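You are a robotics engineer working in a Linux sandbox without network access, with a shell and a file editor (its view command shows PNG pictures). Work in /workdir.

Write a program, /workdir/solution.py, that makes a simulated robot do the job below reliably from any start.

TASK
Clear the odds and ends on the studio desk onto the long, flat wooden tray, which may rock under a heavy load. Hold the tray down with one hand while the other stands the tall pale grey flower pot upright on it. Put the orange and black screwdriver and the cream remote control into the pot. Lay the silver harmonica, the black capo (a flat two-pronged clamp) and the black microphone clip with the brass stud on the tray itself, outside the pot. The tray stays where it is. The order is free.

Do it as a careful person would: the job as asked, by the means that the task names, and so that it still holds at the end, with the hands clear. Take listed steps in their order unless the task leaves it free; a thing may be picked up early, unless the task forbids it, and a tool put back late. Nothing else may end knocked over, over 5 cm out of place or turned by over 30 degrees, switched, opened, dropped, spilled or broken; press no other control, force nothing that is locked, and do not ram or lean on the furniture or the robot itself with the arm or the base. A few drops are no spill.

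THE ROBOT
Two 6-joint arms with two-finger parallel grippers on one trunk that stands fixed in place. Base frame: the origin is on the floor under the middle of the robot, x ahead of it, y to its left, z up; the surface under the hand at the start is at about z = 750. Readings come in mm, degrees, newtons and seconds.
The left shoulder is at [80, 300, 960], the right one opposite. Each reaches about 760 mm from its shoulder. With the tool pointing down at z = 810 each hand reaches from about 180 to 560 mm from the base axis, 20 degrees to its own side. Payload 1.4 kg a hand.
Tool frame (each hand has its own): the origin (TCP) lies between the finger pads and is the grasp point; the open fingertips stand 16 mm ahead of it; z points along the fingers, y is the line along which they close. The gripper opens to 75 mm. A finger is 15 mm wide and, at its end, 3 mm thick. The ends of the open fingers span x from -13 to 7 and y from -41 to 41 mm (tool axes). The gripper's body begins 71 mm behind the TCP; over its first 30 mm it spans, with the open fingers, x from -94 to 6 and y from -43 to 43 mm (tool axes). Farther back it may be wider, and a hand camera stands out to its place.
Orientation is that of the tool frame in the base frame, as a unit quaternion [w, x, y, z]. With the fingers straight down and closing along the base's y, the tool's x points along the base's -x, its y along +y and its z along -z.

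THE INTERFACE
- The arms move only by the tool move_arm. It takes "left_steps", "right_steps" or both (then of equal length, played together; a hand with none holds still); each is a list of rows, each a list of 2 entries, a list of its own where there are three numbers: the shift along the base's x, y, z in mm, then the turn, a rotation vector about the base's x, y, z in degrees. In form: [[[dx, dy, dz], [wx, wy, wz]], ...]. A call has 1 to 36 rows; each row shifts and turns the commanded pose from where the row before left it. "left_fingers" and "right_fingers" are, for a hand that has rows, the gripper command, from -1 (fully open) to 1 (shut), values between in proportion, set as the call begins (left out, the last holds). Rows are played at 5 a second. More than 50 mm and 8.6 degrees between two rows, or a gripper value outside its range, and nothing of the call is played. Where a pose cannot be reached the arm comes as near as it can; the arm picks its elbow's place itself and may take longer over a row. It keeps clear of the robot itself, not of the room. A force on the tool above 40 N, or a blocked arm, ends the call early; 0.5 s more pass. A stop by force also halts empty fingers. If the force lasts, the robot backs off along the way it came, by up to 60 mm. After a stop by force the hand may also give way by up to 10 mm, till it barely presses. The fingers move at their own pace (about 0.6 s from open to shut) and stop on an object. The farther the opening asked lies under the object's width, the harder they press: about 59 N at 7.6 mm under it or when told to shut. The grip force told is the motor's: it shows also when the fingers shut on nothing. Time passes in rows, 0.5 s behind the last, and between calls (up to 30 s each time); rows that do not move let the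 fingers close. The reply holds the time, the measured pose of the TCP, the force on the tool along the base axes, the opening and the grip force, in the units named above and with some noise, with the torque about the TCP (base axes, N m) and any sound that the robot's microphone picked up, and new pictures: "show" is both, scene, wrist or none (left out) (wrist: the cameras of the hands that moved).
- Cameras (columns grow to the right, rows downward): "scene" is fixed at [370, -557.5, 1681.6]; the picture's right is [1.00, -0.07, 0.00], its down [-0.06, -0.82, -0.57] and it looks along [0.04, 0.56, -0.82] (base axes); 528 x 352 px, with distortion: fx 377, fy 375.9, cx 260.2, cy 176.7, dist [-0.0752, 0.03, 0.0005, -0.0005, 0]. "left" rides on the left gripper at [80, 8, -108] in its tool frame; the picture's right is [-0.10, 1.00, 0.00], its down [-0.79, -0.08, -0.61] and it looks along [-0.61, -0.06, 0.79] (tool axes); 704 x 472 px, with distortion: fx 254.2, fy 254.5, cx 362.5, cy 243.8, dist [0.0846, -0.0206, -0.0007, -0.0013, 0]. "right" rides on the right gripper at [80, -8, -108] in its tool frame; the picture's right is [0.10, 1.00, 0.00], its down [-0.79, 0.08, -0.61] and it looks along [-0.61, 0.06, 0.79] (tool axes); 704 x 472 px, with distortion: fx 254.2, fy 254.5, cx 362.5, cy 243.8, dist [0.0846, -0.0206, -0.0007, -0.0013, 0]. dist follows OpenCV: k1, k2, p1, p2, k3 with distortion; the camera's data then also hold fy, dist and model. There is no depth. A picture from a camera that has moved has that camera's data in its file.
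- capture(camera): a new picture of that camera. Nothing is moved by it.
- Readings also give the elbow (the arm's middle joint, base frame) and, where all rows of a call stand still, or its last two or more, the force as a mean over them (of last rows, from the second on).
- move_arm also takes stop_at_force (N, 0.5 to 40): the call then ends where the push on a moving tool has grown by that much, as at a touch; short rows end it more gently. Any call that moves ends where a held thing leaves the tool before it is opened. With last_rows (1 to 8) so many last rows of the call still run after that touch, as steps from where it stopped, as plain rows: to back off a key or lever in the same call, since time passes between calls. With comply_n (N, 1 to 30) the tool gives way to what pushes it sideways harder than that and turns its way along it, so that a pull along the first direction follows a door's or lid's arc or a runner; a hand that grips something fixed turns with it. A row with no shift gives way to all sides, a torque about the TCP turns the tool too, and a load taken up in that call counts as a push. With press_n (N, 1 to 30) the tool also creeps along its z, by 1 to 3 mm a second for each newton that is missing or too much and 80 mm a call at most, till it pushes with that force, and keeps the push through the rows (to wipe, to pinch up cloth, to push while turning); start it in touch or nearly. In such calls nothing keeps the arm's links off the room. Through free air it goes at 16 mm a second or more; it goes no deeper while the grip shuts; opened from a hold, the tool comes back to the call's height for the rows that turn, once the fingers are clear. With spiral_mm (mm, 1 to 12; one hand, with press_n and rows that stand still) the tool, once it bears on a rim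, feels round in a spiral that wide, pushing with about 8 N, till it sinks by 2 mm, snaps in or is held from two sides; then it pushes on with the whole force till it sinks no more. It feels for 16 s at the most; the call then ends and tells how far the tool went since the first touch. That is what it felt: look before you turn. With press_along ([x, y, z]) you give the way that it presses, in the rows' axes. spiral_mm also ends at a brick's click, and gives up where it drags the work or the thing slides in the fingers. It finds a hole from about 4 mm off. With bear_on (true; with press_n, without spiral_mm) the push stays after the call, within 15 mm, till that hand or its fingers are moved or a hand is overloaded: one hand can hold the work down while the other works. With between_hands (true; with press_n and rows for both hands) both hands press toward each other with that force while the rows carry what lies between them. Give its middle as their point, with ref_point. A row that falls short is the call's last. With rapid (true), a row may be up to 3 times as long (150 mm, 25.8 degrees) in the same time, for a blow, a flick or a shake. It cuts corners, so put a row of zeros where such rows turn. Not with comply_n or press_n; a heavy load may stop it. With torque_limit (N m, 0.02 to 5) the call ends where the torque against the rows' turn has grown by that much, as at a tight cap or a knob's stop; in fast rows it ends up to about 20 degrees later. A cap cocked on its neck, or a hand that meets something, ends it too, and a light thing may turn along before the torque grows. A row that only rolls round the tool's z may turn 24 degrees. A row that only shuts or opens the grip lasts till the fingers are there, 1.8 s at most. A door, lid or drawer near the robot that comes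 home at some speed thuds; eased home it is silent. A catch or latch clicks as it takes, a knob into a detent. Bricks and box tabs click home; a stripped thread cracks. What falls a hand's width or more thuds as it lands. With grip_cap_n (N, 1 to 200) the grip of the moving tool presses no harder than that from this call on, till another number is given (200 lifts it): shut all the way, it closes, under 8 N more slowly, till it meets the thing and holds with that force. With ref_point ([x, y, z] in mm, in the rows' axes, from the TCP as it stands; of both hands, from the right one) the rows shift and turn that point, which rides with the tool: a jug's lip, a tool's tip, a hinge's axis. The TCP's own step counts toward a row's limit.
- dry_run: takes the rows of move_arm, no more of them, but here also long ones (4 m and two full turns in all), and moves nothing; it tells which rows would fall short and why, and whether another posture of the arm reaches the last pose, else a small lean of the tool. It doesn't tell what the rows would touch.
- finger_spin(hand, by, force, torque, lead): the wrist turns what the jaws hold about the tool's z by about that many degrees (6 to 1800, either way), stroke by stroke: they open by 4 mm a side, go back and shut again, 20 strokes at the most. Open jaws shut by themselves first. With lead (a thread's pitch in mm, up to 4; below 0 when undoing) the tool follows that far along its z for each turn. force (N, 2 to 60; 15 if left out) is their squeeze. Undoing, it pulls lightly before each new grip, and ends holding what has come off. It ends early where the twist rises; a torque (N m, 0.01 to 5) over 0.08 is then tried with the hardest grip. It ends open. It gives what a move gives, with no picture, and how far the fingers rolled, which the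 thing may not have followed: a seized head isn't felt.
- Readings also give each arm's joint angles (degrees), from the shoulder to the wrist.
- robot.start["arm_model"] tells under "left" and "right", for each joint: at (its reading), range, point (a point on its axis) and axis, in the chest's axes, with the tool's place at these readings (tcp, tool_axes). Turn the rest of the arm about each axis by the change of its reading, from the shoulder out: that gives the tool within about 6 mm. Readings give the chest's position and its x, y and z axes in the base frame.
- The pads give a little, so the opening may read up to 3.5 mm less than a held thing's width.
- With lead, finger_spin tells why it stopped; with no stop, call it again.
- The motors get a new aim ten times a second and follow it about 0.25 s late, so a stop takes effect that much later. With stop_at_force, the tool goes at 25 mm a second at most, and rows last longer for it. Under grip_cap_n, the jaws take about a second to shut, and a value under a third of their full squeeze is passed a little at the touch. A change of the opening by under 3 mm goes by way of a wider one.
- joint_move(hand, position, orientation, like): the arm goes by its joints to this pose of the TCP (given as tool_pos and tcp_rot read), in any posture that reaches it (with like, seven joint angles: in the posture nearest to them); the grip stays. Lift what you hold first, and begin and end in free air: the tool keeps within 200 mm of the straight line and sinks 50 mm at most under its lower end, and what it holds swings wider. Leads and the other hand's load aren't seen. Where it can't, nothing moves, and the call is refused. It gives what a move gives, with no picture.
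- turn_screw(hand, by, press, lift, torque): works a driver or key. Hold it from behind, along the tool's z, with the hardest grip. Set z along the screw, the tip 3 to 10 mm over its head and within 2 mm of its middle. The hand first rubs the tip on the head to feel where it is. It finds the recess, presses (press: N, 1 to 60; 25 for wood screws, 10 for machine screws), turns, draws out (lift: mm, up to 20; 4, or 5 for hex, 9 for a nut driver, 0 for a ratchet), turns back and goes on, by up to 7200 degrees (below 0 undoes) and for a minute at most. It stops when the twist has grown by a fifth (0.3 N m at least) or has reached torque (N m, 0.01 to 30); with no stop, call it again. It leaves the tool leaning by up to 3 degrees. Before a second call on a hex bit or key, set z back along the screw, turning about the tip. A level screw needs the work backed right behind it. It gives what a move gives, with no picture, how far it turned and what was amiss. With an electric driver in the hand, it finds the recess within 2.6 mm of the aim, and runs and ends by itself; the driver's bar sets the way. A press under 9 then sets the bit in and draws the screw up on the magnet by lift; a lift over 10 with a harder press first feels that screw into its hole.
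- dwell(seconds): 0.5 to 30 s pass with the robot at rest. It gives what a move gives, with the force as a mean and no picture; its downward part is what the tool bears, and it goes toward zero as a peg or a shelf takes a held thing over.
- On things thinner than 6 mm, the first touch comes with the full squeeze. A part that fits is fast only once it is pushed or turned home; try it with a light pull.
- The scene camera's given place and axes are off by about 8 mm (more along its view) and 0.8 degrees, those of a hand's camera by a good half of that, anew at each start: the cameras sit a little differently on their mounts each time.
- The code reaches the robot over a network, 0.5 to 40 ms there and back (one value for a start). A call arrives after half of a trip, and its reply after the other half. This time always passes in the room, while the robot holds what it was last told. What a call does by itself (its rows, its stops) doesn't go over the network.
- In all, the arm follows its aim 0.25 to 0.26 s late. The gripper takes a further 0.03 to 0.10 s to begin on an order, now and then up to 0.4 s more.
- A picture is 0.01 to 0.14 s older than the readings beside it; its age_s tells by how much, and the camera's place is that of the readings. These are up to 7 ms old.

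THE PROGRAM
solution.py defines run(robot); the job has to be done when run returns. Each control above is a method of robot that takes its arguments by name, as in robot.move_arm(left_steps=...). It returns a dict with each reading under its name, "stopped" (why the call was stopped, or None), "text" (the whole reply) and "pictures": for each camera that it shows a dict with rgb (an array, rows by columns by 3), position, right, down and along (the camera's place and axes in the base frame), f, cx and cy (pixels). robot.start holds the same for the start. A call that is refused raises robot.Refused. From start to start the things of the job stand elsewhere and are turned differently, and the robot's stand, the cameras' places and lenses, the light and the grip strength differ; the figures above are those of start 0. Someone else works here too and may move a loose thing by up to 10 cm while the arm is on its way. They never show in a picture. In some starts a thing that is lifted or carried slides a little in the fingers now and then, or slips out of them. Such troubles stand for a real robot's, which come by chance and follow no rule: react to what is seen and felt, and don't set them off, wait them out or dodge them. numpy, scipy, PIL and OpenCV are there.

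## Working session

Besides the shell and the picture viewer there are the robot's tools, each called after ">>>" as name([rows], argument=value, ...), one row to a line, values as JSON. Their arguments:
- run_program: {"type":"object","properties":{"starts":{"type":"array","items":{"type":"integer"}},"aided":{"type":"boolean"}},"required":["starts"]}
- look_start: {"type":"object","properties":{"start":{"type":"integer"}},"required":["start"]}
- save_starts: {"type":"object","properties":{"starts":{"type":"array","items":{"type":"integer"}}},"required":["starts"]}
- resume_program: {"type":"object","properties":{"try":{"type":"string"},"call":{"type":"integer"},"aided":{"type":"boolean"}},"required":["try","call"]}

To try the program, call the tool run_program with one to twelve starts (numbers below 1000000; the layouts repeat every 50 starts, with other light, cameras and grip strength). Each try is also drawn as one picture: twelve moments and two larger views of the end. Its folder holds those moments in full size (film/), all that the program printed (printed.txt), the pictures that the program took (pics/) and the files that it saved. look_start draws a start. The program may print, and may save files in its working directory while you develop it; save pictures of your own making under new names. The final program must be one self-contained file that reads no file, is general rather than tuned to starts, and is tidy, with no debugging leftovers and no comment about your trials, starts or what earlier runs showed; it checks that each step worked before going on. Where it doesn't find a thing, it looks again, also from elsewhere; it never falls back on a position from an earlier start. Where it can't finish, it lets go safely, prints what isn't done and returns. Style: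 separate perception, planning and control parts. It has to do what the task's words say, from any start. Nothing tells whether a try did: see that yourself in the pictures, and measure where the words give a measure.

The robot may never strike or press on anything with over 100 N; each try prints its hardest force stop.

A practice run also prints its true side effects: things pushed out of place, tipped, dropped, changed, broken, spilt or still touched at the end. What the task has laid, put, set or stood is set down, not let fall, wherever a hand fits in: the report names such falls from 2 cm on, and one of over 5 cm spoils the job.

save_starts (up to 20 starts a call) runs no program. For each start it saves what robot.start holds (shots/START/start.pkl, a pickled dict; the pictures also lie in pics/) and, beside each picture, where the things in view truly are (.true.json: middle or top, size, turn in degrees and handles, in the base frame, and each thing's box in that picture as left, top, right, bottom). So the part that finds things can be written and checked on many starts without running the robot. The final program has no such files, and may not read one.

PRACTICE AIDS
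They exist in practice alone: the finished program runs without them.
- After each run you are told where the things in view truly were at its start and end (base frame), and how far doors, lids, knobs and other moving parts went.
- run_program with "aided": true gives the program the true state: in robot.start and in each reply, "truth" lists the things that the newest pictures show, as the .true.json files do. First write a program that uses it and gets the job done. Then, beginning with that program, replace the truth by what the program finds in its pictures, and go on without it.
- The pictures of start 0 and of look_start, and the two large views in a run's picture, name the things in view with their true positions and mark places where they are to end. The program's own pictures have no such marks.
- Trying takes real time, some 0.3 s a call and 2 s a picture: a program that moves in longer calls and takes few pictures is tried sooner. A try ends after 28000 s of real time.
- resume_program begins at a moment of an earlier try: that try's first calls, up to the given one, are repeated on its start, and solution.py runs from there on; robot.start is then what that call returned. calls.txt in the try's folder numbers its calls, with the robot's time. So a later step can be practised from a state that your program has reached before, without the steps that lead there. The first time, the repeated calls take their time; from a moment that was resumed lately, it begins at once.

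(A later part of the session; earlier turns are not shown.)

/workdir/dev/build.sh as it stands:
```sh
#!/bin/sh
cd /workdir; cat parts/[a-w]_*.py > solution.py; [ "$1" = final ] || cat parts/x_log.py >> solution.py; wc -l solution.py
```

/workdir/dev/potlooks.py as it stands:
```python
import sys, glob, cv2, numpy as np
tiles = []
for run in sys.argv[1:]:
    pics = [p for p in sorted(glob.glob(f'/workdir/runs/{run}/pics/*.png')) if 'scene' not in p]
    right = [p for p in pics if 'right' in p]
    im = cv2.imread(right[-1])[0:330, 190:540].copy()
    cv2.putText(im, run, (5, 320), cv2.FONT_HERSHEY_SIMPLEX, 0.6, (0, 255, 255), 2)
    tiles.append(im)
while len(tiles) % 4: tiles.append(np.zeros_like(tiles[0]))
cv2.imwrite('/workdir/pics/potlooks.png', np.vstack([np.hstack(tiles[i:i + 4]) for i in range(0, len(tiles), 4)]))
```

>>> run_program(starts=[131,129])

```text
start 131: the program ran to its end; ended at 369 s after 129 calls; force stops 0; side effects: none; picture: runs/031_start131/film.png
truly, at the start (base frame, mm): capo middle [574.0, 2.0, 756.0], turned -90.0 degrees; keyboard tray middle [450.0, 40.0, 757.0], turned -90.0 degrees; flower pot middle [620.0, -120.0, 843.0], turned -90.0 degrees; cross screwdriver middle [580.0, 150.0, 765.0], turned -90.0 degrees; remote control middle [378.0, -300.0, 755.0], turned -11.0 degrees; harmonica middle [385.0, 319.0, 760.0], turned -90.0 degrees; microphone clip middle [446.0, 306.0, 765.0], turned -95.0 degrees; play key middle [471.0, -301.0, 779.0], slid to -0.0 (shut 0.0, open 3.0); stop key middle [471.0, -273.0, 779.0], slid to -0.0 (shut 0.0, open 3.0); record key middle [471.0, -329.0, 779.0], slid to -0.0 (shut 0.0, open 3.0); fifth c mini keyboard key middle [431.0, 370.0, 767.0], turned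 to -0.0 degrees (shut 0.0, open 3.0); fourth b mini keyboard key middle [429.0, 388.0, 767.0], turned to -0.0 degrees (shut 0.0, open 3.0); fourth a sharp mini keyboard key middle [448.0, 397.0, 773.0], turned to -0.0 degrees (shut 0.0, open 3.0); fourth a mini keyboard key middle [426.0, 407.0, 767.0], turned to -0.0 degrees (shut 0.0, open 3.0); arm key middle [522.0, -301.0, 779.0], slid to -0.0 (shut 0.0, open 3.0); solo key middle [522.0, -273.0, 779.0], slid to -0.0 (shut 0.0, open 3.0)
truly, at the end (base frame, mm): capo middle [469.0, 77.0, 764.0], turned 1.0 degrees; keyboard tray middle [451.0, 40.0, 757.0], turned -90.0 degrees; flower pot middle [459.0, -66.0, 851.0], turned -84.0 degrees; cross screwdriver middle [452.0, -52.0, 860.0], turned -131.0 degrees; remote control middle [461.0, -64.0, 792.0], turned -70.0 degrees; harmonica middle [457.0, 229.0, 768.0], turned 1.0 degrees; microphone clip middle [458.0, 162.0, 773.0], turned -98.0 degrees; fifth c mini keyboard key middle [431.0, 370.0, 767.0], turned to -0.0 degrees (shut 0.0, open 3.0); fourth b mini keyboard key middle [429.0, 388.0, 767.0], turned to -0.0 degrees (shut 0.0, open 3.0); fourth a mini keyboard key middle [426.0, 407.0, 767.0], turned to -0.0 degrees (shut 0.0, open 3.0); fourth a sharp mini keyboard key middle [448.0, 397.0, 773.0], turned to -0.0 degrees (shut 0.0, open 3.0); fourth g mini keyboard key middle [426.0, 425.0, 767.0], turned to -0.0 degrees (shut 0.0, open 3.0); fourth g sharp mini keyboard key middle [449.0, 415.0, 773.0], turned to -0.0 degrees (shut 0.0, open 3.0); fourth f mini keyboard key middle [431.0, 444.0, 767.0], turned to -0.0 degrees (shut 0.0, open 3.0); fourth f sharp mini keyboard key middle [450.0, 433.0, 773.0], turned to -0.0 degrees (shut 0.0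, open 3.0); fourth e mini keyboard key middle [431.0, 459.0, 767.0], turned to -0.0 degrees (shut 0.0, open 3.0)
truly, parts that move: play key slides from 0 (shut) to 3 (open) mm: -0 at the start, -0 to -0 on the way, -0 at the end; stop key slides from 0 (shut) to 3 (open) mm: -0 at the start, -0 to -0 on the way, -0 at the end; record key slides from 0 (shut) to 3 (open) mm: -0 at the start, -0 to -0 on the way, -0 at the end; fifth c mini keyboard key turns from 0 (shut) to 3 (open) degrees: -0 at the start, -0 to -0 on the way, -0 at the end; fourth b mini keyboard key turns from 0 (shut) to 3 (open) degrees: -0 at the start, -0 to -0 on the way, -0 at the end; fourth a sharp mini keyboard key turns from 0 (shut) to 3 (open) degrees: -0 at the start, -0 to -0 on the way, -0 at the end; fourth a mini keyboard key turns from 0 (shut) to 3 (open) degrees: -0 at the start, -0 to -0 on the way, -0 at the end; arm key slides from 0 (shut) to 3 (open) mm: -0 at the start, -0 to -0 on the way, -0 at the end
Setback: injected block
All is done.

start 129: the program ran to its end; ended at 411 s after 144 calls; force stops 0; side effects: none; picture: runs/031_start129/film.png
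truly, at the start (base frame, mm): capo middle [624.0, -48.0, 756.0], turned -90.0 degrees; keyboard tray middle [500.0, -10.0, 757.0], turned -90.0 degrees; flower pot middle [670.0, -170.0, 843.0], turned -90.0 degrees; cross screwdriver middle [630.0, 100.0, 765.0], turned -90.0 degrees; remote control middle [435.0, -315.0, 755.0], turned 0.0 degrees; harmonica middle [435.0, 269.0, 760.0], turned -90.0 degrees; microphone clip middle [657.0, 258.0, 765.0], turned -55.0 degrees; fifth c mini keyboard key middle [481.0, 320.0, 767.0], turned to -0.0 degrees (shut 0.0, open 3.0); fourth b mini keyboard key middle [479.0, 338.0, 767.0], turned to -0.0 degrees (shut 0.0, open 3.0); fourth a mini keyboard key middle [476.0, 357.0, 767.0], turned to -0.0 degrees (shut 0.0, open 3.0); fourth a sharp mini keyboard key middle [498.0, 347.0, 773.0], turned to -0.0 degrees (shut 0.0, open 3.0); fourth g mini keyboard key middle [476.0, 375.0, 767.0], turned to -0.0 degrees (shut 0.0, open 3.0); fourth g sharp mini keyboard key middle [499.0, 365.0, 773.0], turned to -0.0 degrees (shut 0.0, open 3.0); stop key middle [521.0, -323.0, 779.0], slid to -0.0 (shut 0.0, open 3.0); play key middle [521.0, -351.0, 779.0], slid to -0.0 (shut 0.0, open 3.0); fourth f mini keyboard key middle [481.0, 394.0, 767.0], turned to -0.0 degrees (shut 0.0, open 3.0)
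truly, at the end (base frame, mm): capo middle [527.0, 25.0, 764.0], turned -90.0 degrees; keyboard tray middle [501.0, -11.0, 757.0], turned -90.0 degrees; flower pot middle [509.0, -118.0, 851.0], turned -61.0 degrees; cross screwdriver middle [499.0, -99.0, 852.0], turned -134.0 degrees; harmonica middle [505.0, 180.0, 768.0], turned -177.0 degrees; microphone clip middle [522.0, 109.0, 773.0], turned -56.0 degrees; fourth a mini keyboard key middle [476.0, 357.0, 767.0], turned to -0.0 degrees (shut 0.0, open 3.0); fourth b mini keyboard key middle [479.0, 338.0, 767.0], turned to -0.0 degrees (shut 0.0, open 3.0); fifth c mini keyboard key middle [481.0, 320.0, 767.0], turned to -0.0 degrees (shut 0.0, open 3.0); fourth g mini keyboard key middle [476.0, 375.0, 767.0], turned to -0.0 degrees (shut 0.0, open 3.0); fourth f mini keyboard key middle [481.0, 394.0, 767.0], turned to -0.0 degrees (shut 0.0, open 3.0); fourth a sharp mini keyboard key middle [498.0, 347.0, 773.0], turned to -0.0 degrees (shut 0.0, open 3.0); fourth g sharp mini keyboard key middle [499.0, 365.0, 773.0], turned to -0.0 degrees (shut 0.0, open 3.0); fourth e mini keyboard key middle [481.0, 409.0, 767.0], turned to -0.0 degrees (shut 0.0, open 3.0); fourth f sharp mini keyboard key middle [500.0, 383.0, 773.0], turned to -0.0 degrees (shut 0.0, open 3.0); second a piano key middle [356.0, 321.0, 668.0], turned to -0.0 degrees (shut 0.0, open 4.0)
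truly, parts that move: fifth c mini keyboard key turns from 0 (shut) to 3 (open) degrees: -0 at the start, -0 to -0 on the way, -0 at the end; fourth b mini keyboard key turns from 0 (shut) to 3 (open) degrees: -0 at the start, -0 to -0 on the way, -0 at the end; fourth a mini keyboard key turns from 0 (shut) to 3 (open) degrees: -0 at the start, -0 to -0 on the way, -0 at the end; fourth a sharp mini keyboard key turns from 0 (shut) to 3 (open) degrees: -0 at the start, -0 to -0 on the way, -0 at the end; fourth g mini keyboard key turns from 0 (shut) to 3 (open) degrees: -0 at the start, -0 to -0 on the way, -0 at the end; fourth g sharp mini keyboard key turns from 0 (shut) to 3 (open) degrees: -0 at the start, -0 to -0 on the way, -0 at the end; stop key slides from 0 (shut) to 3 (open) mm: -0 at the start, -0 to -0 on the way, -0 at the end; play key slides from 0 (shut) to 3 (open) mm: -0 at the start, -0 to -0 on the way, -0 at the end
Setback: stopped in row 8 (left hand): the held thing left the tool; the commanded pose is now the measured one
Setback: injected block
All is done.
```

```bash
cd /workdir; awk '/plan pot/{f=1} f{print}' runs/031_start131/debug.txt | sed 's/ own .*//; s/  */ /g' | cut -c1-130
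```

```text
plan pot (-110, 14) right 1.9 w9 o52 skew0 [586 -56 915 y25 l42 t0] 1.0s
 50 hold_tray l t144 [503 190 838 y0 l0 t0] e [ 1.1 1. 4.7 0.3 -0.4 0.1] w 0.0 b [ 1 1 -1 3 -2 2]
 51 hold_tray l t145 [501 188 787 y0 l0 t0] e [-1.3 -1.1 1.3 -0.1 -0.1 -0. ] w 0.0 b [ 1 1 -1 3 -2 2]
 52 hold_tray l t148 [500 189 776 y0 l0 t0] e [-1.6 0.3 9.5 0.1 0.3 0.1] w 0.0 b [ 1 1 -1 3 -2 2]
 touch 2.5
 54 approach r t153 [591 -60 976 y24 l42 t0] e [ 4.8 -4.5 1.4 0. -0.5 -0.5] w 52.0 b [ 1 0 2 -6 0 -2]
 find pot [ 618. -119.2 0. ] q0.73 v0 pic 54
 55 pick_up r t157 [588 -56 947 y25 l41 t0] e [-0.1 0.2 -5.2 -0.1 0.4 0.1] w 52.0 b [ 1 0 2 -6 0 -2]
 56 pick_up r t158 [587 -55 912 y24 l42 t0] e [-1.2 1.6 -2.3 -0.2 -0.1 -0. ] w 52.0 b [ 1 0 2 -6 0 -2]
 grip 9.6 of 9
Setback: injected block
 60 recover r t169 [591 -53 986 y24 l43 t0] e [14.7 5.1 16.8 1.5 -4.9 0.5] w 9.4 b [ 1 0 2 -6 0 -2]
 61 recover r t171 [588 -58 954 y25 l41 t0] e [-0.1 -1.3 -6.1 -0.6 0.6 0.2] w 9.4 b [ 1 0 3 -10 0 -2]
 62 set_down r t172 [590 -55 926 y25 l42 t0] e [ 2.1 1.5 -0.4 -0.5 -0.2 0.1] w 9.4 b [ 1 0 3 -10 0 -2]
 63 set_down r t174 [593 -56 923 y24 l43 t-1] e [ 4.2 -0. 16.6 -0.2 -2.2 -0.5] w 9.4 b [ 1 0 3 -10 0 -2]
 touch 8.9
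 64 set_down r t176 [591 -56 921 y24 l43 t0] e [-1.9 0.1 -2.2 -0. 0.6 0. ] w 9.4 b [ 1 0 2 -6 0 -2]
 66 set_down r t180 [592 -57 984 y24 l43 t-1] e [ 0.7 -1.1 1.9 0. -0.1 0. ] w 45.5 b [ 1 0 2 -6 0 -2]
 67 release_tray l t182 [498 190 814 y0 l0 t0] e [ -2. 0.4 -21.6 -0.2 0.7 0. ] w 0.0 b [ 1 1 -1 3 -2 2]
 68 release_tray l t184 [498 189 836 y0 l0 t0] e [ 0.3 -0.5 1.9 0. -0.2 0. ] w 0.0 b [ 1 1 -2 3 -2 2]
 69 park l t186 [312 328 903 y0 l5 t0] e [ 2.6 -1.9 3.6 -0.3 -0.8 0.1] w 0.0 b [-1 1 2 2 -2 -2]
 70 seek r t192 [568 -167 1048 y-103 l-28 t18] e [-1.9 -1.2 -7.9 0.9 0.5 0.7] w 75.1 b [ 2 0 -13 9 9 4]
 find pot [ 612.1 -105.9 0. ] q0.81 v0 pic 70
plan pot (-110, 14) right 1.9 w9 o52 skew0 [582 -43 915 y25 l42 t0] 1.2s
 71 park r t200 [232 -305 925 y0 l3 t-1] e [-2.4 -5.8 5.1 -1. 1.2 -0.8] w 75.1 b [ 7 -5 1 -8 5 4]
 72 hold_tray l t203 [502 189 837 y0 l0 t0] e [ 0.1 -0.4 3.7 -0.3 -0.4 -0. ] w 0.0 b [-1 9 -4 5 0 -1]
 73 hold_tray l t205 [501 189 783 y0 l0 t0] e [-1.2 0.1 -2.1 -0.1 0.2 -0. ] w 0.0 b [-1 9 -4 5 0 -1]
 74 hold_tray l t207 [501 189 776 y0 l0 t0] e [-1.6 -0.2 9.4 -0.1 0.2 -0. ] w 0.0 b [-1 9 -4 5 0 -1]
 touch 2.4
 76 approach r t212 [580 -39 976 y24 l42 t0] e [-2.8 3.7 1.9 -0.1 -0.2 -0.3] w 52.3 b [ 5 -1 -1 -8 2 4]
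 find pot [ 613.1 -105.3 0. ] q0.72 v0 pic 76
 77 pick_up r t215 [582 -41 949 y24 l41 t0] e [-1.1 1.9 -3.9 -0.3 0.4 -0.5] w 52.3 b [ 1 -1 0 -9 -4 -1]
 78 pick_up r t217 [584 -42 916 y25 l42 t0] e [ 0.8 0.2 2. 0.2 -0.1 0.3] w 52.3 b [ 1 -1 0 -9 -4 -1]
 grip 9.1 of 9
 80 pick_up r t222 [589 -46 964 y25 l42 t-1] e [ 1.6 -0. 4.3 -0. -0.9 0.6] w 8.8 b [ 1 -1 0 -3 -4 3]
 81 transfer r t227 [424 -25 964 y37 l41 t0] e [-1.3 -1.7 -3.9 -0.3 0.6 0.2] w 8.8 b [ 3 -2 0 -4 -4 4]
 82 set_down r t228 [424 -23 934 y37 l41 t0] e [-2. 0.5 -0.3 0.1 0.5 0.1] w 8.8 b [ 3 -2 0 -4 -4 4]
 83 set_down r t230 [429 -24 931 y36 l43 t0] e [ 2.9 -0.7 16. 0.4 -1.1 -0.3] w 8.8 b [ 3 -2 0 -4 -4 4]
 touch 8.7
 84 set_down r t232 [427 -22 930 y36 l43 t0] e [-1.9 1.3 -0.9 0.1 0.2 0.2] w 8.8 b [ 1 -1 0 -9 -4 -1]
 86 set_down r t236 [426 -22 990 y37 l42 t0] e [-0.2 -0.6 0.1 -0.1 0.1 0.1] w 44.8 b [ 1 -1 0 -9 -4 -1]
 87 release_tray l t238 [499 189 814 y0 l0 t0] e [ -1.6 -0.2 -21.2 0. 0.6 0. ] w 0.0 b [-1 9 -4 5 0 -1]
 88 release_tray l t240 [499 188 834 y0 l0 t0] e [ 0.1 -0.2 -0.7 0. 0.1 -0.1] w 0.0 b [-1 6 -4 5 0 -1]
 89 park l t242 [312 329 905 y0 l5 t0] e [ 2.3 -0.3 5.4 -0. -0.7 0. ] w 0.0 b [-1 6 4 -2 0 -2]
 90 look_into_pot r t248 [487 -123 991 y-88 l-24 t0] e [ 0.1 -1.3 -0.3 1.5 -0.5 0.4] w 74.9 b [ 3 4 -16 6 5 8]
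 find pot [457.2 -67. 0. ] q0.67 v0 pic 90
 contents 0.000 0.000
plan remote (-110, 14) right 2.6 w34 o60 skew0 [381 -263 769 y79 l12 t-4] 2.7s
 91 approach r t259 [387 -266 830 y78 l10 t-4] e [ 5. -2.9 1.6 -1.2 -0.5 -0.9] w 59.9 b [ 3 -1 -7 5 -4 1]
 find remote [ 373.5 -301.9 79.1] q0.89 v0 pic 91
 92 pick_up r t262 [377 -267 807 y78 l11 t-4] e [-2.3 -2.3 -0.1 -0.6 -0. -0.4] w 59.9 b [ 3 3 -7 5 -11 -2]
 93 pick_up r t263 [377 -264 779 y79 l11 t-3] e [-2. -0.1 -1.9 -0.2 0.5 0.1] w 59.9 b [ 3 3 -7 5 -11 -2]
 94 pick_up r t265 [375 -265 765 y79 l11 t-3] e [-4. -0.9 2.9 -0.2 0.9 0.2] w 59.8 b [ 3 3 -7 5 -11 -2]
 95 pick_up r t266 [373 -264 763 y79 l11 t-2] e [-5.6 -0. 6.2 -0. 1.3 0.1] w 59.8 b [ 3 3 -7 5 -11 -2]
 touch -6.2
 96 pick_up r t268 [373 -265 763 y79 l11 t-2] e [-0.5 -0.2 2.1 -0. 0.3 0. ] w 59.8 b [ 3 3 -7 5 -11 -2]
 grip 33.4 of 34
 98 pick_up r t272 [362 -265 807 y79 l10 t0] e [-1.1 -0.6 -1.9 0. 0.3 0.3] w 33.4 b [ 3 0 -8 6 -11 -2]
 99 transfer r t279 [491 -91 1073 y1 l76 t-1] e [ 19.5 -18.1 10.4 -2.5 -2.3 2.8] w 33.2 b [ 3 0 -8 6 -11 -2]
 100 transfer r t281 [472 -75 1060 y-2 l74 t0] e [ 0.4 -0.2 -3.6 0.1 0.2 -0.1] w 33.2 b [ 4 0 -12 9 -10 -2]
 101 lower_into_pot r t282 [467 -76 1034 y-2 l75 t0] e [-0.7 0.2 -0.9 0.3 -0.1 0.1] w 33.2 b [ 4 0 -12 9 -10 -2]
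 102 lower_into_pot r t284 [462 -78 989 y-1 l74 t0] e [-0.2 1.2 -3. -0. 0.2 0.3] w 33.2 b [ 4 0 -12 9 -10 -2]
 103 lower_into_pot r t286 [457 -79 947 y-1 l75 t0] e [ 0.2 2.5 -2.4 0. 0. 0.4] w 33.2 b [ 4 0 -12 9 -10 -2]
 105 lower_into_pot r t290 [458 -80 1007 y-2 l75 t0] e [ 0.8 -1.7 0.3 0.2 -0.2 -0.2] w 49.9 b [ 4 0 -15 14 -10 -2]
 106 look_into_pot r t296 [464 -113 991 y-88 l-23 t-2] e [-6. -2.6 -1.4 0.1 2.4 0.6] w 74.7 b [ 4 0 -4 -10 -8 9]
 find pot [457.6 -65.9 0. ] q0.69 v0 pic 106
 contents 0.000 0.158
plan screwdriver (-110, 14) left 2.8 w32 o58 skew0 [576 222 769 y88 l-29 t-4] 3.8s
 107 park r t305 [240 -301 917 y-1 l6 t0] e [ 5.6 -1.7 -1.2 -0.3 -1.8 -1.4] w 74.7 b [ 4 0 -4 4 -8 -1]
 108 approach l t309 [576 222 830 y88 l-28 t-3] e [-0.2 -0.7 0.9 1.4 0.5 0.1] w 58.4 b [ -1 7 4 -6 -15 -4]
 find screwdriver [576.7 141.9 269.1] q0.80 v0 pic 108
 109 pick_up l t311 [577 213 808 y89 l-29 t-3] e [ 0.8 -3.6 1. 0.1 0.1 -0.1] w 58.4 b [ -1 7 14 -12 -16 -4]
 110 pick_up l t313 [575 214 780 y89 l-30 t-3] e [-1.9 -2. -0.7 -0. 0.6 0.1] w 58.4 b [ -1 7 14 -12 -16 -4]
 111 pick_up l t314 [576 214 771 y89 l-30 t-3] e [-0.4 -2. 9.1 -0.4 0.4 0.1] w 58.3 b [ -1 7 14 -12 -16 -4]
 touch 2.1
 112 pick_up l t316 [576 213 771 y89 l-30 t-3] e [-0.5 -0.8 2.5 -0.5 0. 0.1] w 58.4 b [ -1 7 14 -12 -16 -4]
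 grip 33.2 of 32
 114 pick_up l t320 [575 212 811 y89 l-31 t-2] e [-0.7 -0.7 -5.1 -0.2 0.7 -0. ] w 33.2 b [ -2 -4 14 -12 -15 -4]
 116 transfer l t331 [449 -57 1162 y-92 l72 t10] e [ 22.8 -23. 15.9 -5.2 0.9 -0.1] w 31.7 b [ -2 -4 14 -12 -15 -4]
 117 transfer l t333 [426 -35 1149 y-94 l67 t11] e [ 0.2 -1.5 2.9 -0.9 -0.3 -0.6] w 31.7 b [-2 -5 17 -6 -6 -4]
 118 lower_into_pot l t334 [430 -35 1119 y-94 l65 t9] e [-0.2 1.7 -0.6 0.3 -0.3 0.5] w 31.7 b [-2 -5 17 -6 -6 -4]
 119 lower_into_pot l t336 [434 -39 1077 y-97 l63 t7] e [-2.3 1.9 -0.8 0.5 0.3 0.4] w 31.7 b [-2 -5 17 -6 -6 -4]
 120 lower_into_pot l t338 [442 -44 1038 y-100 l62 t5] e [-1.4 0.5 1.4 0.2 -0.2 0.1] w 31.7 b [-2 -5 17 -6 -6 -4]
 121 lower_into_pot l t340 [448 -50 999 y-102 l61 t3] e [-1.6 -0.4 3.4 0.2 -0.1 0.2] w 31.7 b [-2 -5 17 -6 -6 -4]
 122 lower_into_pot l t341 [453 -55 963 y-104 l60 t1] e [-2.5 -0.4 9.2 -0.4 -0.2 0.5] w 31.7 b [-2 -5 17 -6 -6 -4]
 124 lower_into_pot l t346 [454 -54 1025 y-103 l60 t1] e [ 1.3 -0.2 2.2 -0.4 -0.5 0.1] w 47.8 b [-2 -1 12 2 -6 -6]
 125 park l t351 [304 326 902 y0 l3 t0] e [-5.9 -3.4 2.5 0.2 1.8 -0.5] w 47.8 b [-11 -2 17 -19 -6 -6]
 126 look_into_pot r t355 [469 -111 990 y-87 l-23 t-1] e [-1.8 -1.9 -2.2 0.3 1.6 0.9] w 74.7 b [ 8 -1 3 -12 -5 12]
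 find pot [457.5 -63.2 0. ] q0.61 v0 pic 126
 contents 0.098 0.217
 127 park r t361 [237 -301 914 y-1 l6 t0] e [ 2.1 -1.8 -4.4 -0.6 -1.4 -1.2] w 74.7 b [ 8 -1 -4 4 -7 3]
 128 l t364 [445 205 866 y-85 l-17 t3] e [ 2.4 3.6 -2.1 -0.5 -0.6 0.1] w 74.8 b [-4 2 7 -4 -4 -5]
 verify harmonica [ 453.9 232.3 -178.5] q0.79 v0 
 verify clip [454.9 168.9 -9.9] q0.80 v0 
 verify capo [465.1 75.7 90.6] q0.73 v0 
 129 park l t369 [310 329 900 y0 l4 t0] e [ 0.2 -0.2 0.8 0.2 0.8 0. ] w 74.8 b [ -6 -4 16 -14 -8 -5]
All is done.
```

```bash
cd /workdir; python dev/potlooks.py $(cd runs; ls -d 027_* | grep -v 131); ls runs/027_start126/pics | tail -6; python - <<'E'
import cv2,glob,numpy as np
f=sorted(glob.glob('/workdir/runs/027_start126/pics/*_left.png'))
ims=[cv2.imread(x) for x in (f[5],f[-1])]
cv2.imwrite('/workdir/pics/a.png',np.hstack(ims))
E
```

```text
129_right.json
129_right.png
132_left.json
132_left.png
133_left.json
133_left.png
```

View /workdir/pics/potlooks.png

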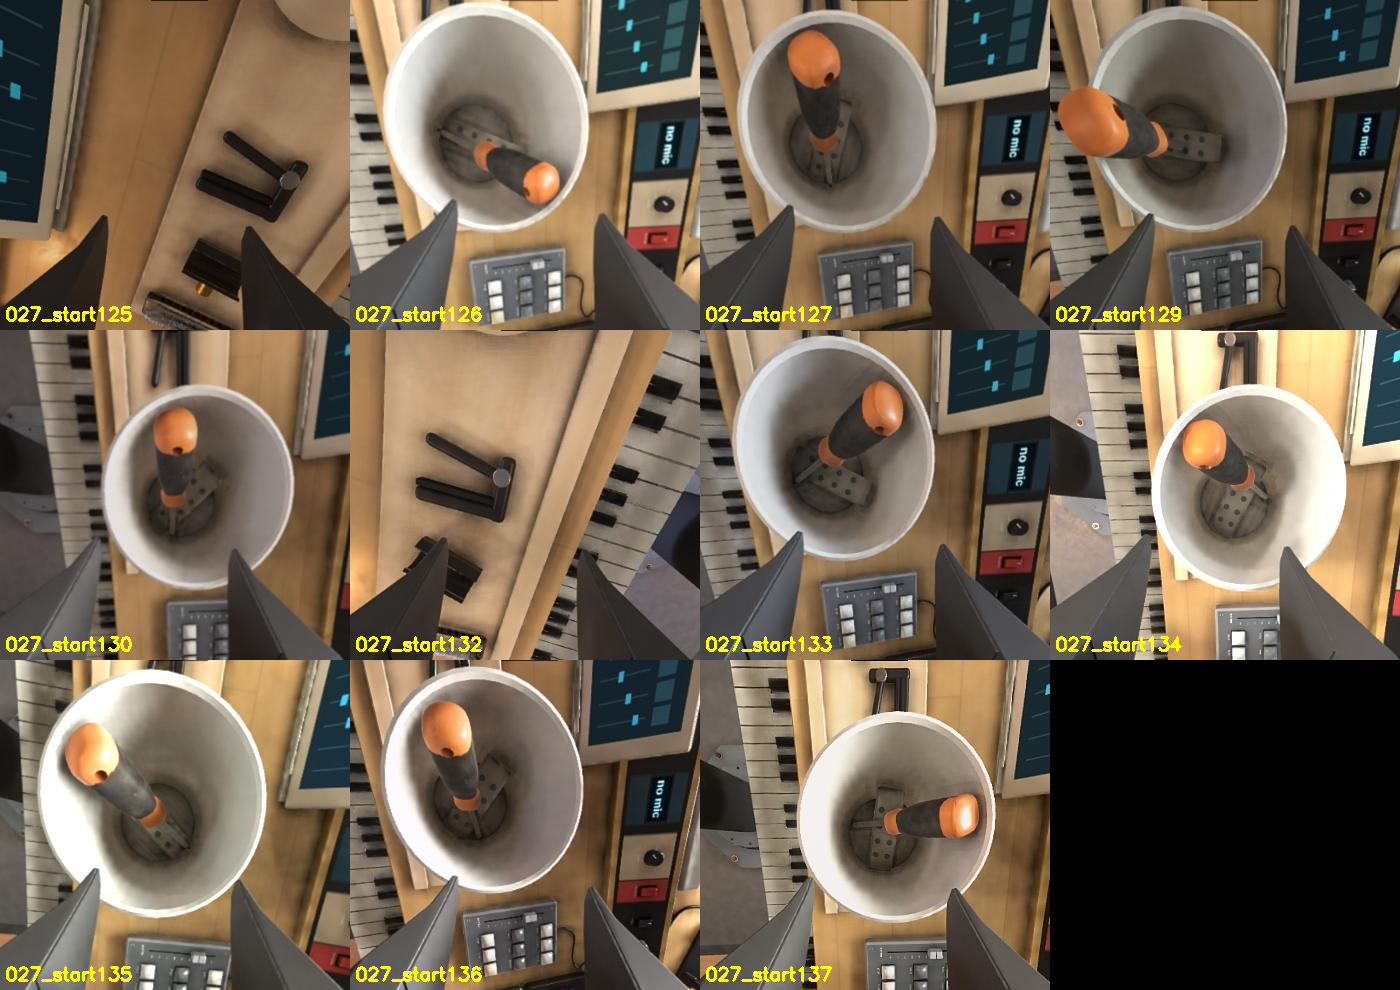

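View /workdir/pics/a.png

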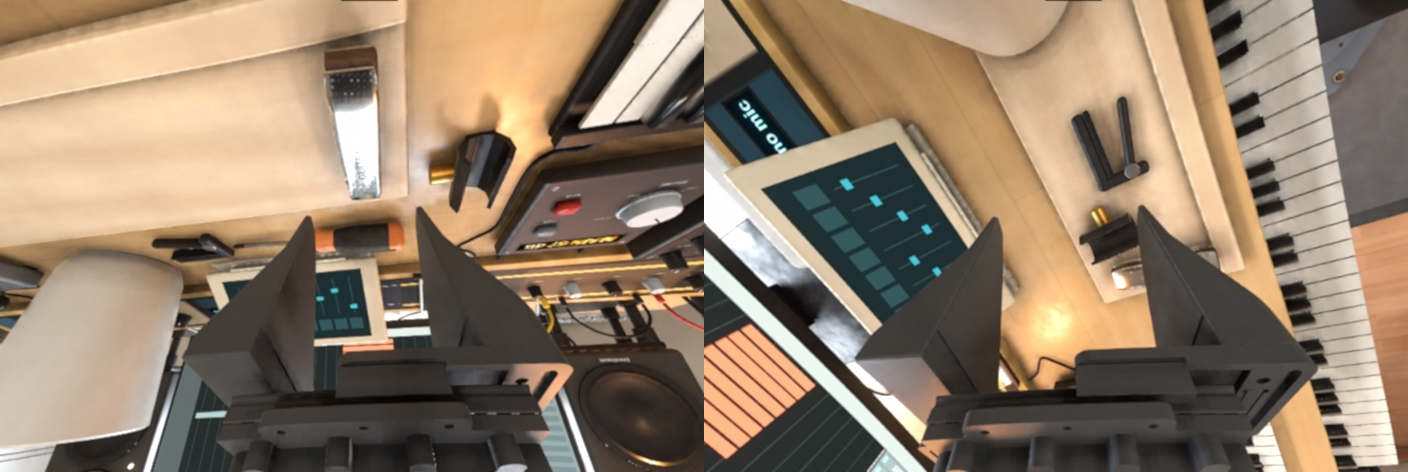

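```bash
cd /workdir; sh dev/build.sh final; cp solution.py /tmp/after.py; python dev/unused.py; awk 'length>120' solution.py | head; sh dev/build.sh; cp -r parts parts_032
```

```text
1950 solution.py
unused ['__init__', 'run']
[0, 0, 0] [8.3, 17.8, 19.2, 8.3, 19.5, 24.9]
[-25, 0, 10] [8.4, 18.7, 20.6, 8.4, 20.1, 24.4]
[-10, 20, -15] [13.6, 24.5, 24.5, 11.5, 23.1, 29.0]
2023 solution.py
```

>>> run_program(starts=[138,139,140,141,142,143,144,145,146,147,148,149])

```text
start 138: the program ran to its end; ended at 312 s after 105 calls; force stops 0; side effects: none; picture: runs/032_start138/film.png
truly, at the start (base frame, mm): capo middle [574.0, -48.0, 756.0], turned -90.0 degrees; keyboard tray middle [450.0, -10.0, 757.0], turned -90.0 degrees; flower pot middle [631.0, -171.0, 843.0], turned -1.0 degrees; cross screwdriver middle [580.0, 100.0, 765.0], turned -90.0 degrees; remote control middle [385.0, -356.0, 755.0], turned 3.0 degrees; harmonica middle [385.0, 269.0, 760.0], turned -90.0 degrees; microphone clip middle [514.0, 257.0, 765.0], turned 75.0 degrees; fifth c mini keyboard key middle [431.0, 320.0, 767.0], turned to -0.0 degrees (shut 0.0, open 3.0); fourth b mini keyboard key middle [429.0, 338.0, 767.0], turned to -0.0 degrees (shut 0.0, open 3.0); stop key middle [471.0, -323.0, 779.0], slid to -0.0 (shut 0.0, open 3.0); fourth a sharp mini keyboard key middle [448.0, 347.0, 773.0], turned to -0.0 degrees (shut 0.0, open 3.0); fourth a mini keyboard key middle [426.0, 357.0, 767.0], turned to -0.0 degrees (shut 0.0, open 3.0); play key middle [471.0, -351.0, 779.0], slid to -0.0 (shut 0.0, open 3.0); fourth g sharp mini keyboard key middle [449.0, 365.0, 773.0], turned to -0.0 degrees (shut 0.0, open 3.0); fourth g mini keyboard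 key middle [426.0, 375.0, 767.0], turned to -0.0 degrees (shut 0.0, open 3.0); fourth f sharp mini keyboard key middle [450.0, 383.0, 773.0], turned to -0.0 degrees (shut 0.0, open 3.0)
truly, at the end (base frame, mm): capo middle [476.0, 15.0, 764.0], turned -91.0 degrees; keyboard tray middle [450.0, -10.0, 757.0], turned -90.0 degrees; flower pot middle [463.0, -119.0, 851.0], turned 7.0 degrees; cross screwdriver middle [450.0, -123.0, 851.0], turned -47.0 degrees; harmonica middle [458.0, 180.0, 768.0], turned -1.0 degrees; microphone clip middle [470.0, 96.0, 773.0], turned 89.0 degrees; fourth b mini keyboard key middle [429.0, 338.0, 767.0], turned to -0.0 degrees (shut 0.0, open 3.0); fourth a mini keyboard key middle [426.0, 357.0, 767.0], turned to -0.0 degrees (shut 0.0, open 3.0); fifth c mini keyboard key middle [431.0, 320.0, 767.0], turned to -0.0 degrees (shut 0.0, open 3.0); fourth g mini keyboard key middle [426.0, 375.0, 767.0], turned to -0.0 degrees (shut 0.0, open 3.0); fourth a sharp mini keyboard key middle [448.0, 347.0, 773.0], turned to -0.0 degrees (shut 0.0, open 3.0); fourth f mini keyboard key middle [431.0, 394.0, 767.0], turned to -0.0 degrees (shut 0.0, open 3.0); fourth g sharp mini keyboard key middle [449.0, 365.0, 773.0], turned to -0.0 degrees (shut 0.0, open 3.0); fourth f sharp mini keyboard key middle [450.0, 383.0, 773.0], turned to -0.0 degrees (shut 0.0, open 3.0); fourth e mini keyboard key middle [431.0, 409.0, 767.0], turned to -0.0 degrees (shut 0.0, open 3.0); fourth d mini keyboard key middle [428.0, 429.0, 767.0], turned to -0.0 degrees (shut 0.0, open 3.0)
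truly, parts that move: fifth c mini keyboard key turns from 0 (shut) to 3 (open) degrees: -0 at the start, -0 to -0 on the way, -0 at the end; fourth b mini keyboard key turns from 0 (shut) to 3 (open) degrees: -0 at the start, -0 to -0 on the way, -0 at the end; stop key slides from 0 (shut) to 3 (open) mm: -0 at the start, -0 to -0 on the way, -0 at the end; fourth a sharp mini keyboard key turns from 0 (shut) to 3 (open) degrees: -0 at the start, -0 to -0 on the way, -0 at the end; fourth a mini keyboard key turns from 0 (shut) to 3 (open) degrees: -0 at the start, -0 to -0 on the way, -0 at the end; play key slides from 0 (shut) to 3 (open) mm: -0 at the start, -0 to -0 on the way, -0 at the end; fourth g sharp mini keyboard key turns from 0 (shut) to 3 (open) degrees: -0 at the start, -0 to -0 on the way, -0 at the end; fourth g mini keyboard key turns from 0 (shut) to 3 (open) degrees: -0 at the start, -0 to -0 on the way, -0 at the end
All is done.

start 139: the program ran to its end; ended at 304 s after 102 calls; force stops 0; side effects: none; picture: runs/032_start139/film.png
truly, at the start (base frame, mm): capo middle [624.0, 2.0, 756.0], turned -90.0 degrees; keyboard tray middle [474.0, 16.0, 757.0], turned 95.0 degrees; flower pot middle [670.0, -120.0, 843.0], turned -90.0 degrees; cross screwdriver middle [628.0, 215.0, 765.0], turned 94.0 degrees; remote control middle [427.0, -310.0, 755.0], turned -159.0 degrees; harmonica middle [435.0, 319.0, 760.0], turned -90.0 degrees; microphone clip middle [520.0, 284.0, 765.0], turned -93.0 degrees; fifth c mini keyboard key middle [481.0, 370.0, 767.0], turned to -0.0 degrees (shut 0.0, open 3.0); play key middle [521.0, -301.0, 779.0], slid to -0.0 (shut 0.0, open 3.0); stop key middle [521.0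, -273.0, 779.0], slid to -0.0 (shut 0.0, open 3.0); record key middle [521.0, -329.0, 779.0], slid to -0.0 (shut 0.0, open 3.0); fourth b mini keyboard key middle [479.0, 388.0, 767.0], turned to -0.0 degrees (shut 0.0, open 3.0); fourth a mini keyboard key middle [476.0, 407.0, 767.0], turned to -0.0 degrees (shut 0.0, open 3.0); fourth a sharp mini keyboard key middle [498.0, 397.0, 773.0], turned to -0.0 degrees (shut 0.0, open 3.0); fourth g mini keyboard key middle [476.0, 425.0, 767.0], turned to -0.0 degrees (shut 0.0, open 3.0); fourth g sharp mini keyboard key middle [499.0, 415.0, 773.0], turned to -0.0 degrees (shut 0.0, open 3.0)
truly, at the end (base frame, mm): capo middle [454.0, 55.0, 764.0], turned -90.0 degrees; keyboard tray middle [474.0, 16.0, 757.0], turned 95.0 degrees; flower pot middle [462.0, -94.0, 851.0], turned -79.0 degrees; cross screwdriver middle [468.0, -104.0, 855.0], turned 36.0 degrees; harmonica middle [448.0, 203.0, 768.0], turned -3.0 degrees; microphone clip middle [453.0, 146.0, 773.0], turned -93.0 degrees; fifth c mini keyboard key middle [481.0, 370.0, 767.0], turned to -0.0 degrees (shut 0.0, open 3.0); fourth b mini keyboard key middle [479.0, 388.0, 767.0], turned to -0.0 degrees (shut 0.0, open 3.0); fourth a mini keyboard key middle [476.0, 407.0, 767.0], turned to -0.0 degrees (shut 0.0, open 3.0); fourth g mini keyboard key middle [476.0, 425.0, 767.0], turned to -0.0 degrees (shut 0.0, open 3.0); fourth a sharp mini keyboard key middle [498.0, 397.0, 773.0], turned to -0.0 degrees (shut 0.0, open 3.0); third c piano key middle [364.0, 325.0, 669.0], turned to -0.0 degrees (shut 0.0, open 4.0); second b piano key middle [364.0, 346.0, 669.0], turned to -0.0 degrees (shut 0.0, open 4.0); third d piano key middle [356.0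, 300.0, 668.0], turned to -0.0 degrees (shut 0.0, open 4.0); second a piano key middle [356.0, 371.0, 668.0], turned to -0.0 degrees (shut 0.0, open 4.0); third c sharp piano key middle [406.0, 312.0, 682.0], turned to -0.0 degrees (shut 0.0, open 4.0)
truly, parts that move: fifth c mini keyboard key turns from 0 (shut) to 3 (open) degrees: -0 at the start, -0 to -0 on the way, -0 at the end; play key slides from 0 (shut) to 3 (open) mm: -0 at the start, -0 to -0 on the way, -0 at the end; stop key slides from 0 (shut) to 3 (open) mm: -0 at the start, -0 to -0 on the way, -0 at the end; record key slides from 0 (shut) to 3 (open) mm: -0 at the start, -0 to -0 on the way, -0 at the end; fourth b mini keyboard key turns from 0 (shut) to 3 (open) degrees: -0 at the start, -0 to -0 on the way, -0 at the end; fourth a mini keyboard key turns from 0 (shut) to 3 (open) degrees: -0 at the start, -0 to -0 on the way, -0 at the end; fourth a sharp mini keyboard key turns from 0 (shut) to 3 (open) degrees: -0 at the start, -0 to -0 on the way, -0 at the end; fourth g mini keyboard key turns from 0 (shut) to 3 (open) degrees: -0 at the start, -0 to -0 on the way, -0 at the end
All is done.

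start 140: the program ran to its end; ended at 348 s after 108 calls; force stops 0; side effects: none; picture: runs/032_start140/film.png
truly, at the start (base frame, mm): capo middle [574.0, -48.0, 756.0], turned -90.0 degrees; keyboard tray middle [450.0, -10.0, 757.0], turned -90.0 degrees; flower pot middle [620.0, -170.0, 843.0], turned -90.0 degrees; cross screwdriver middle [580.0, 100.0, 765.0], turned -90.0 degrees; remote control middle [376.0, -317.0, 755.0], turned -9.0 degrees; harmonica middle [385.0, 269.0, 760.0], turned -90.0 degrees; microphone clip middle [560.0, 260.0, 765.0], turned -172.0 degrees; fifth c mini keyboard key middle [431.0, 320.0, 767.0], turned to -0.0 degrees (shut 0.0, open 3.0); fourth b mini keyboard key middle [429.0, 338.0, 767.0], turned to -0.0 degrees (shut 0.0, open 3.0); stop key middle [471.0, -323.0, 779.0], slid to -0.0 (shut 0.0, open 3.0); fourth a sharp mini keyboard key middle [448.0, 347.0, 773.0], turned to -0.0 degrees (shut 0.0, open 3.0); fourth a mini keyboard key middle [426.0, 357.0, 767.0], turned to -0.0 degrees (shut 0.0, open 3.0); fourth g sharp mini keyboard key middle [449.0, 365.0, 773.0], turned to -0.0 degrees (shut 0.0, open 3.0); play key middle [471.0, -351.0, 779.0], slid to -0.0 (shut 0.0, open 3.0); fourth g mini keyboard key middle [426.0, 375.0, 767.0], turned to -0.0 degrees (shut 0.0, open 3.0); fourth f sharp mini keyboard key middle [450.0, 383.0, 773.0], turned to -0.0 degrees (shut 0.0, open 3.0)
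truly, at the end (base frame, mm): capo middle [464.0, 21.0, 764.0], turned -90.0 degrees; keyboard tray middle [450.0, -10.0, 757.0], turned -90.0 degrees; flower pot middle [469.0, -120.0, 851.0], turned -77.0 degrees; cross screwdriver middle [456.0, -106.0, 860.0], turned -122.0 degrees; harmonica middle [463.0, 178.0, 768.0], turned -178.0 degrees; microphone clip middle [469.0, 103.0, 773.0], turned -172.0 degrees; fourth a mini keyboard key middle [435.0, 357.0, 767.0], turned to -0.0 degrees (shut 0.0, open 3.0); fourth b mini keyboard key middle [438.0, 337.0, 767.0], turned to -0.0 degrees (shut 0.0, open 3.0); fifth c mini keyboard key middle [441.0, 321.0, 767.0], turned to -0.0 degrees (shut 0.0, open 3.0); fourth g mini keyboard key middle [435.0, 375.0, 767.0], turned to -0.0 degrees (shut 0.0, open 3.0); fourth a sharp mini keyboard key middle [458.0, 348.0, 773.0], turned to -0.0 degrees (shut 0.0, open 3.0); fourth f mini keyboard key middle [438.0, 394.0, 767.0], turned to -0.0 degrees (shut 0.0, open 3.0); fourth g sharp mini keyboard key middle [458.0, 366.0, 773.0], turned to -0.0 degrees (shut 0.0, open 3.0); fourth e mini keyboard key middle [438.0, 409.0, 767.0], turned to -0.0 degrees (shut 0.0, open 3.0); fourth f sharp mini keyboard key middle [458.0, 384.0, 773.0], turned to -0.0 degrees (shut 0.0, open 3.0); fourth d mini keyboard key middle [435.0, 429.0, 767.0], turned to -0.0 degrees (shut 0.0, open 3.0)
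truly, parts that move: fifth c mini keyboard key turns from 0 (shut) to 3 (open) degrees: -0 at the start, -0 to -0 on the way, -0 at the end; fourth b mini keyboard key turns from 0 (shut) to 3 (open) degrees: -0 at the start, -0 to -0 on the way, -0 at the end; stop key slides from 0 (shut) to 3 (open) mm: -0 at the start, -0 to -0 on the way, -0 at the end; fourth a sharp mini keyboard key turns from 0 (shut) to 3 (open) degrees: -0 at the start, -0 to -0 on the way, -0 at the end; fourth a mini keyboard key turns from 0 (shut) to 3 (open) degrees: -0 at the start, -0 to -0 on the way, -0 at the end; fourth g sharp mini keyboard key turns from 0 (shut) to 3 (open) degrees: -0 at the start, -0 to -0 on the way, -0 at the end; play key slides from 0 (shut) to 3 (open) mm: -0 at the start, -0 to -0 on the way, -0 at the end; fourth g mini keyboard key turns from 0 (shut) to 3 (open) degrees: -0 at the start, -0 to -0 on the way, -0 at the end
All is done.

start 141: the program ran to its end; ended at 302 s after 102 calls; force stops 0; side effects: none; picture: runs/032_start141/film.png
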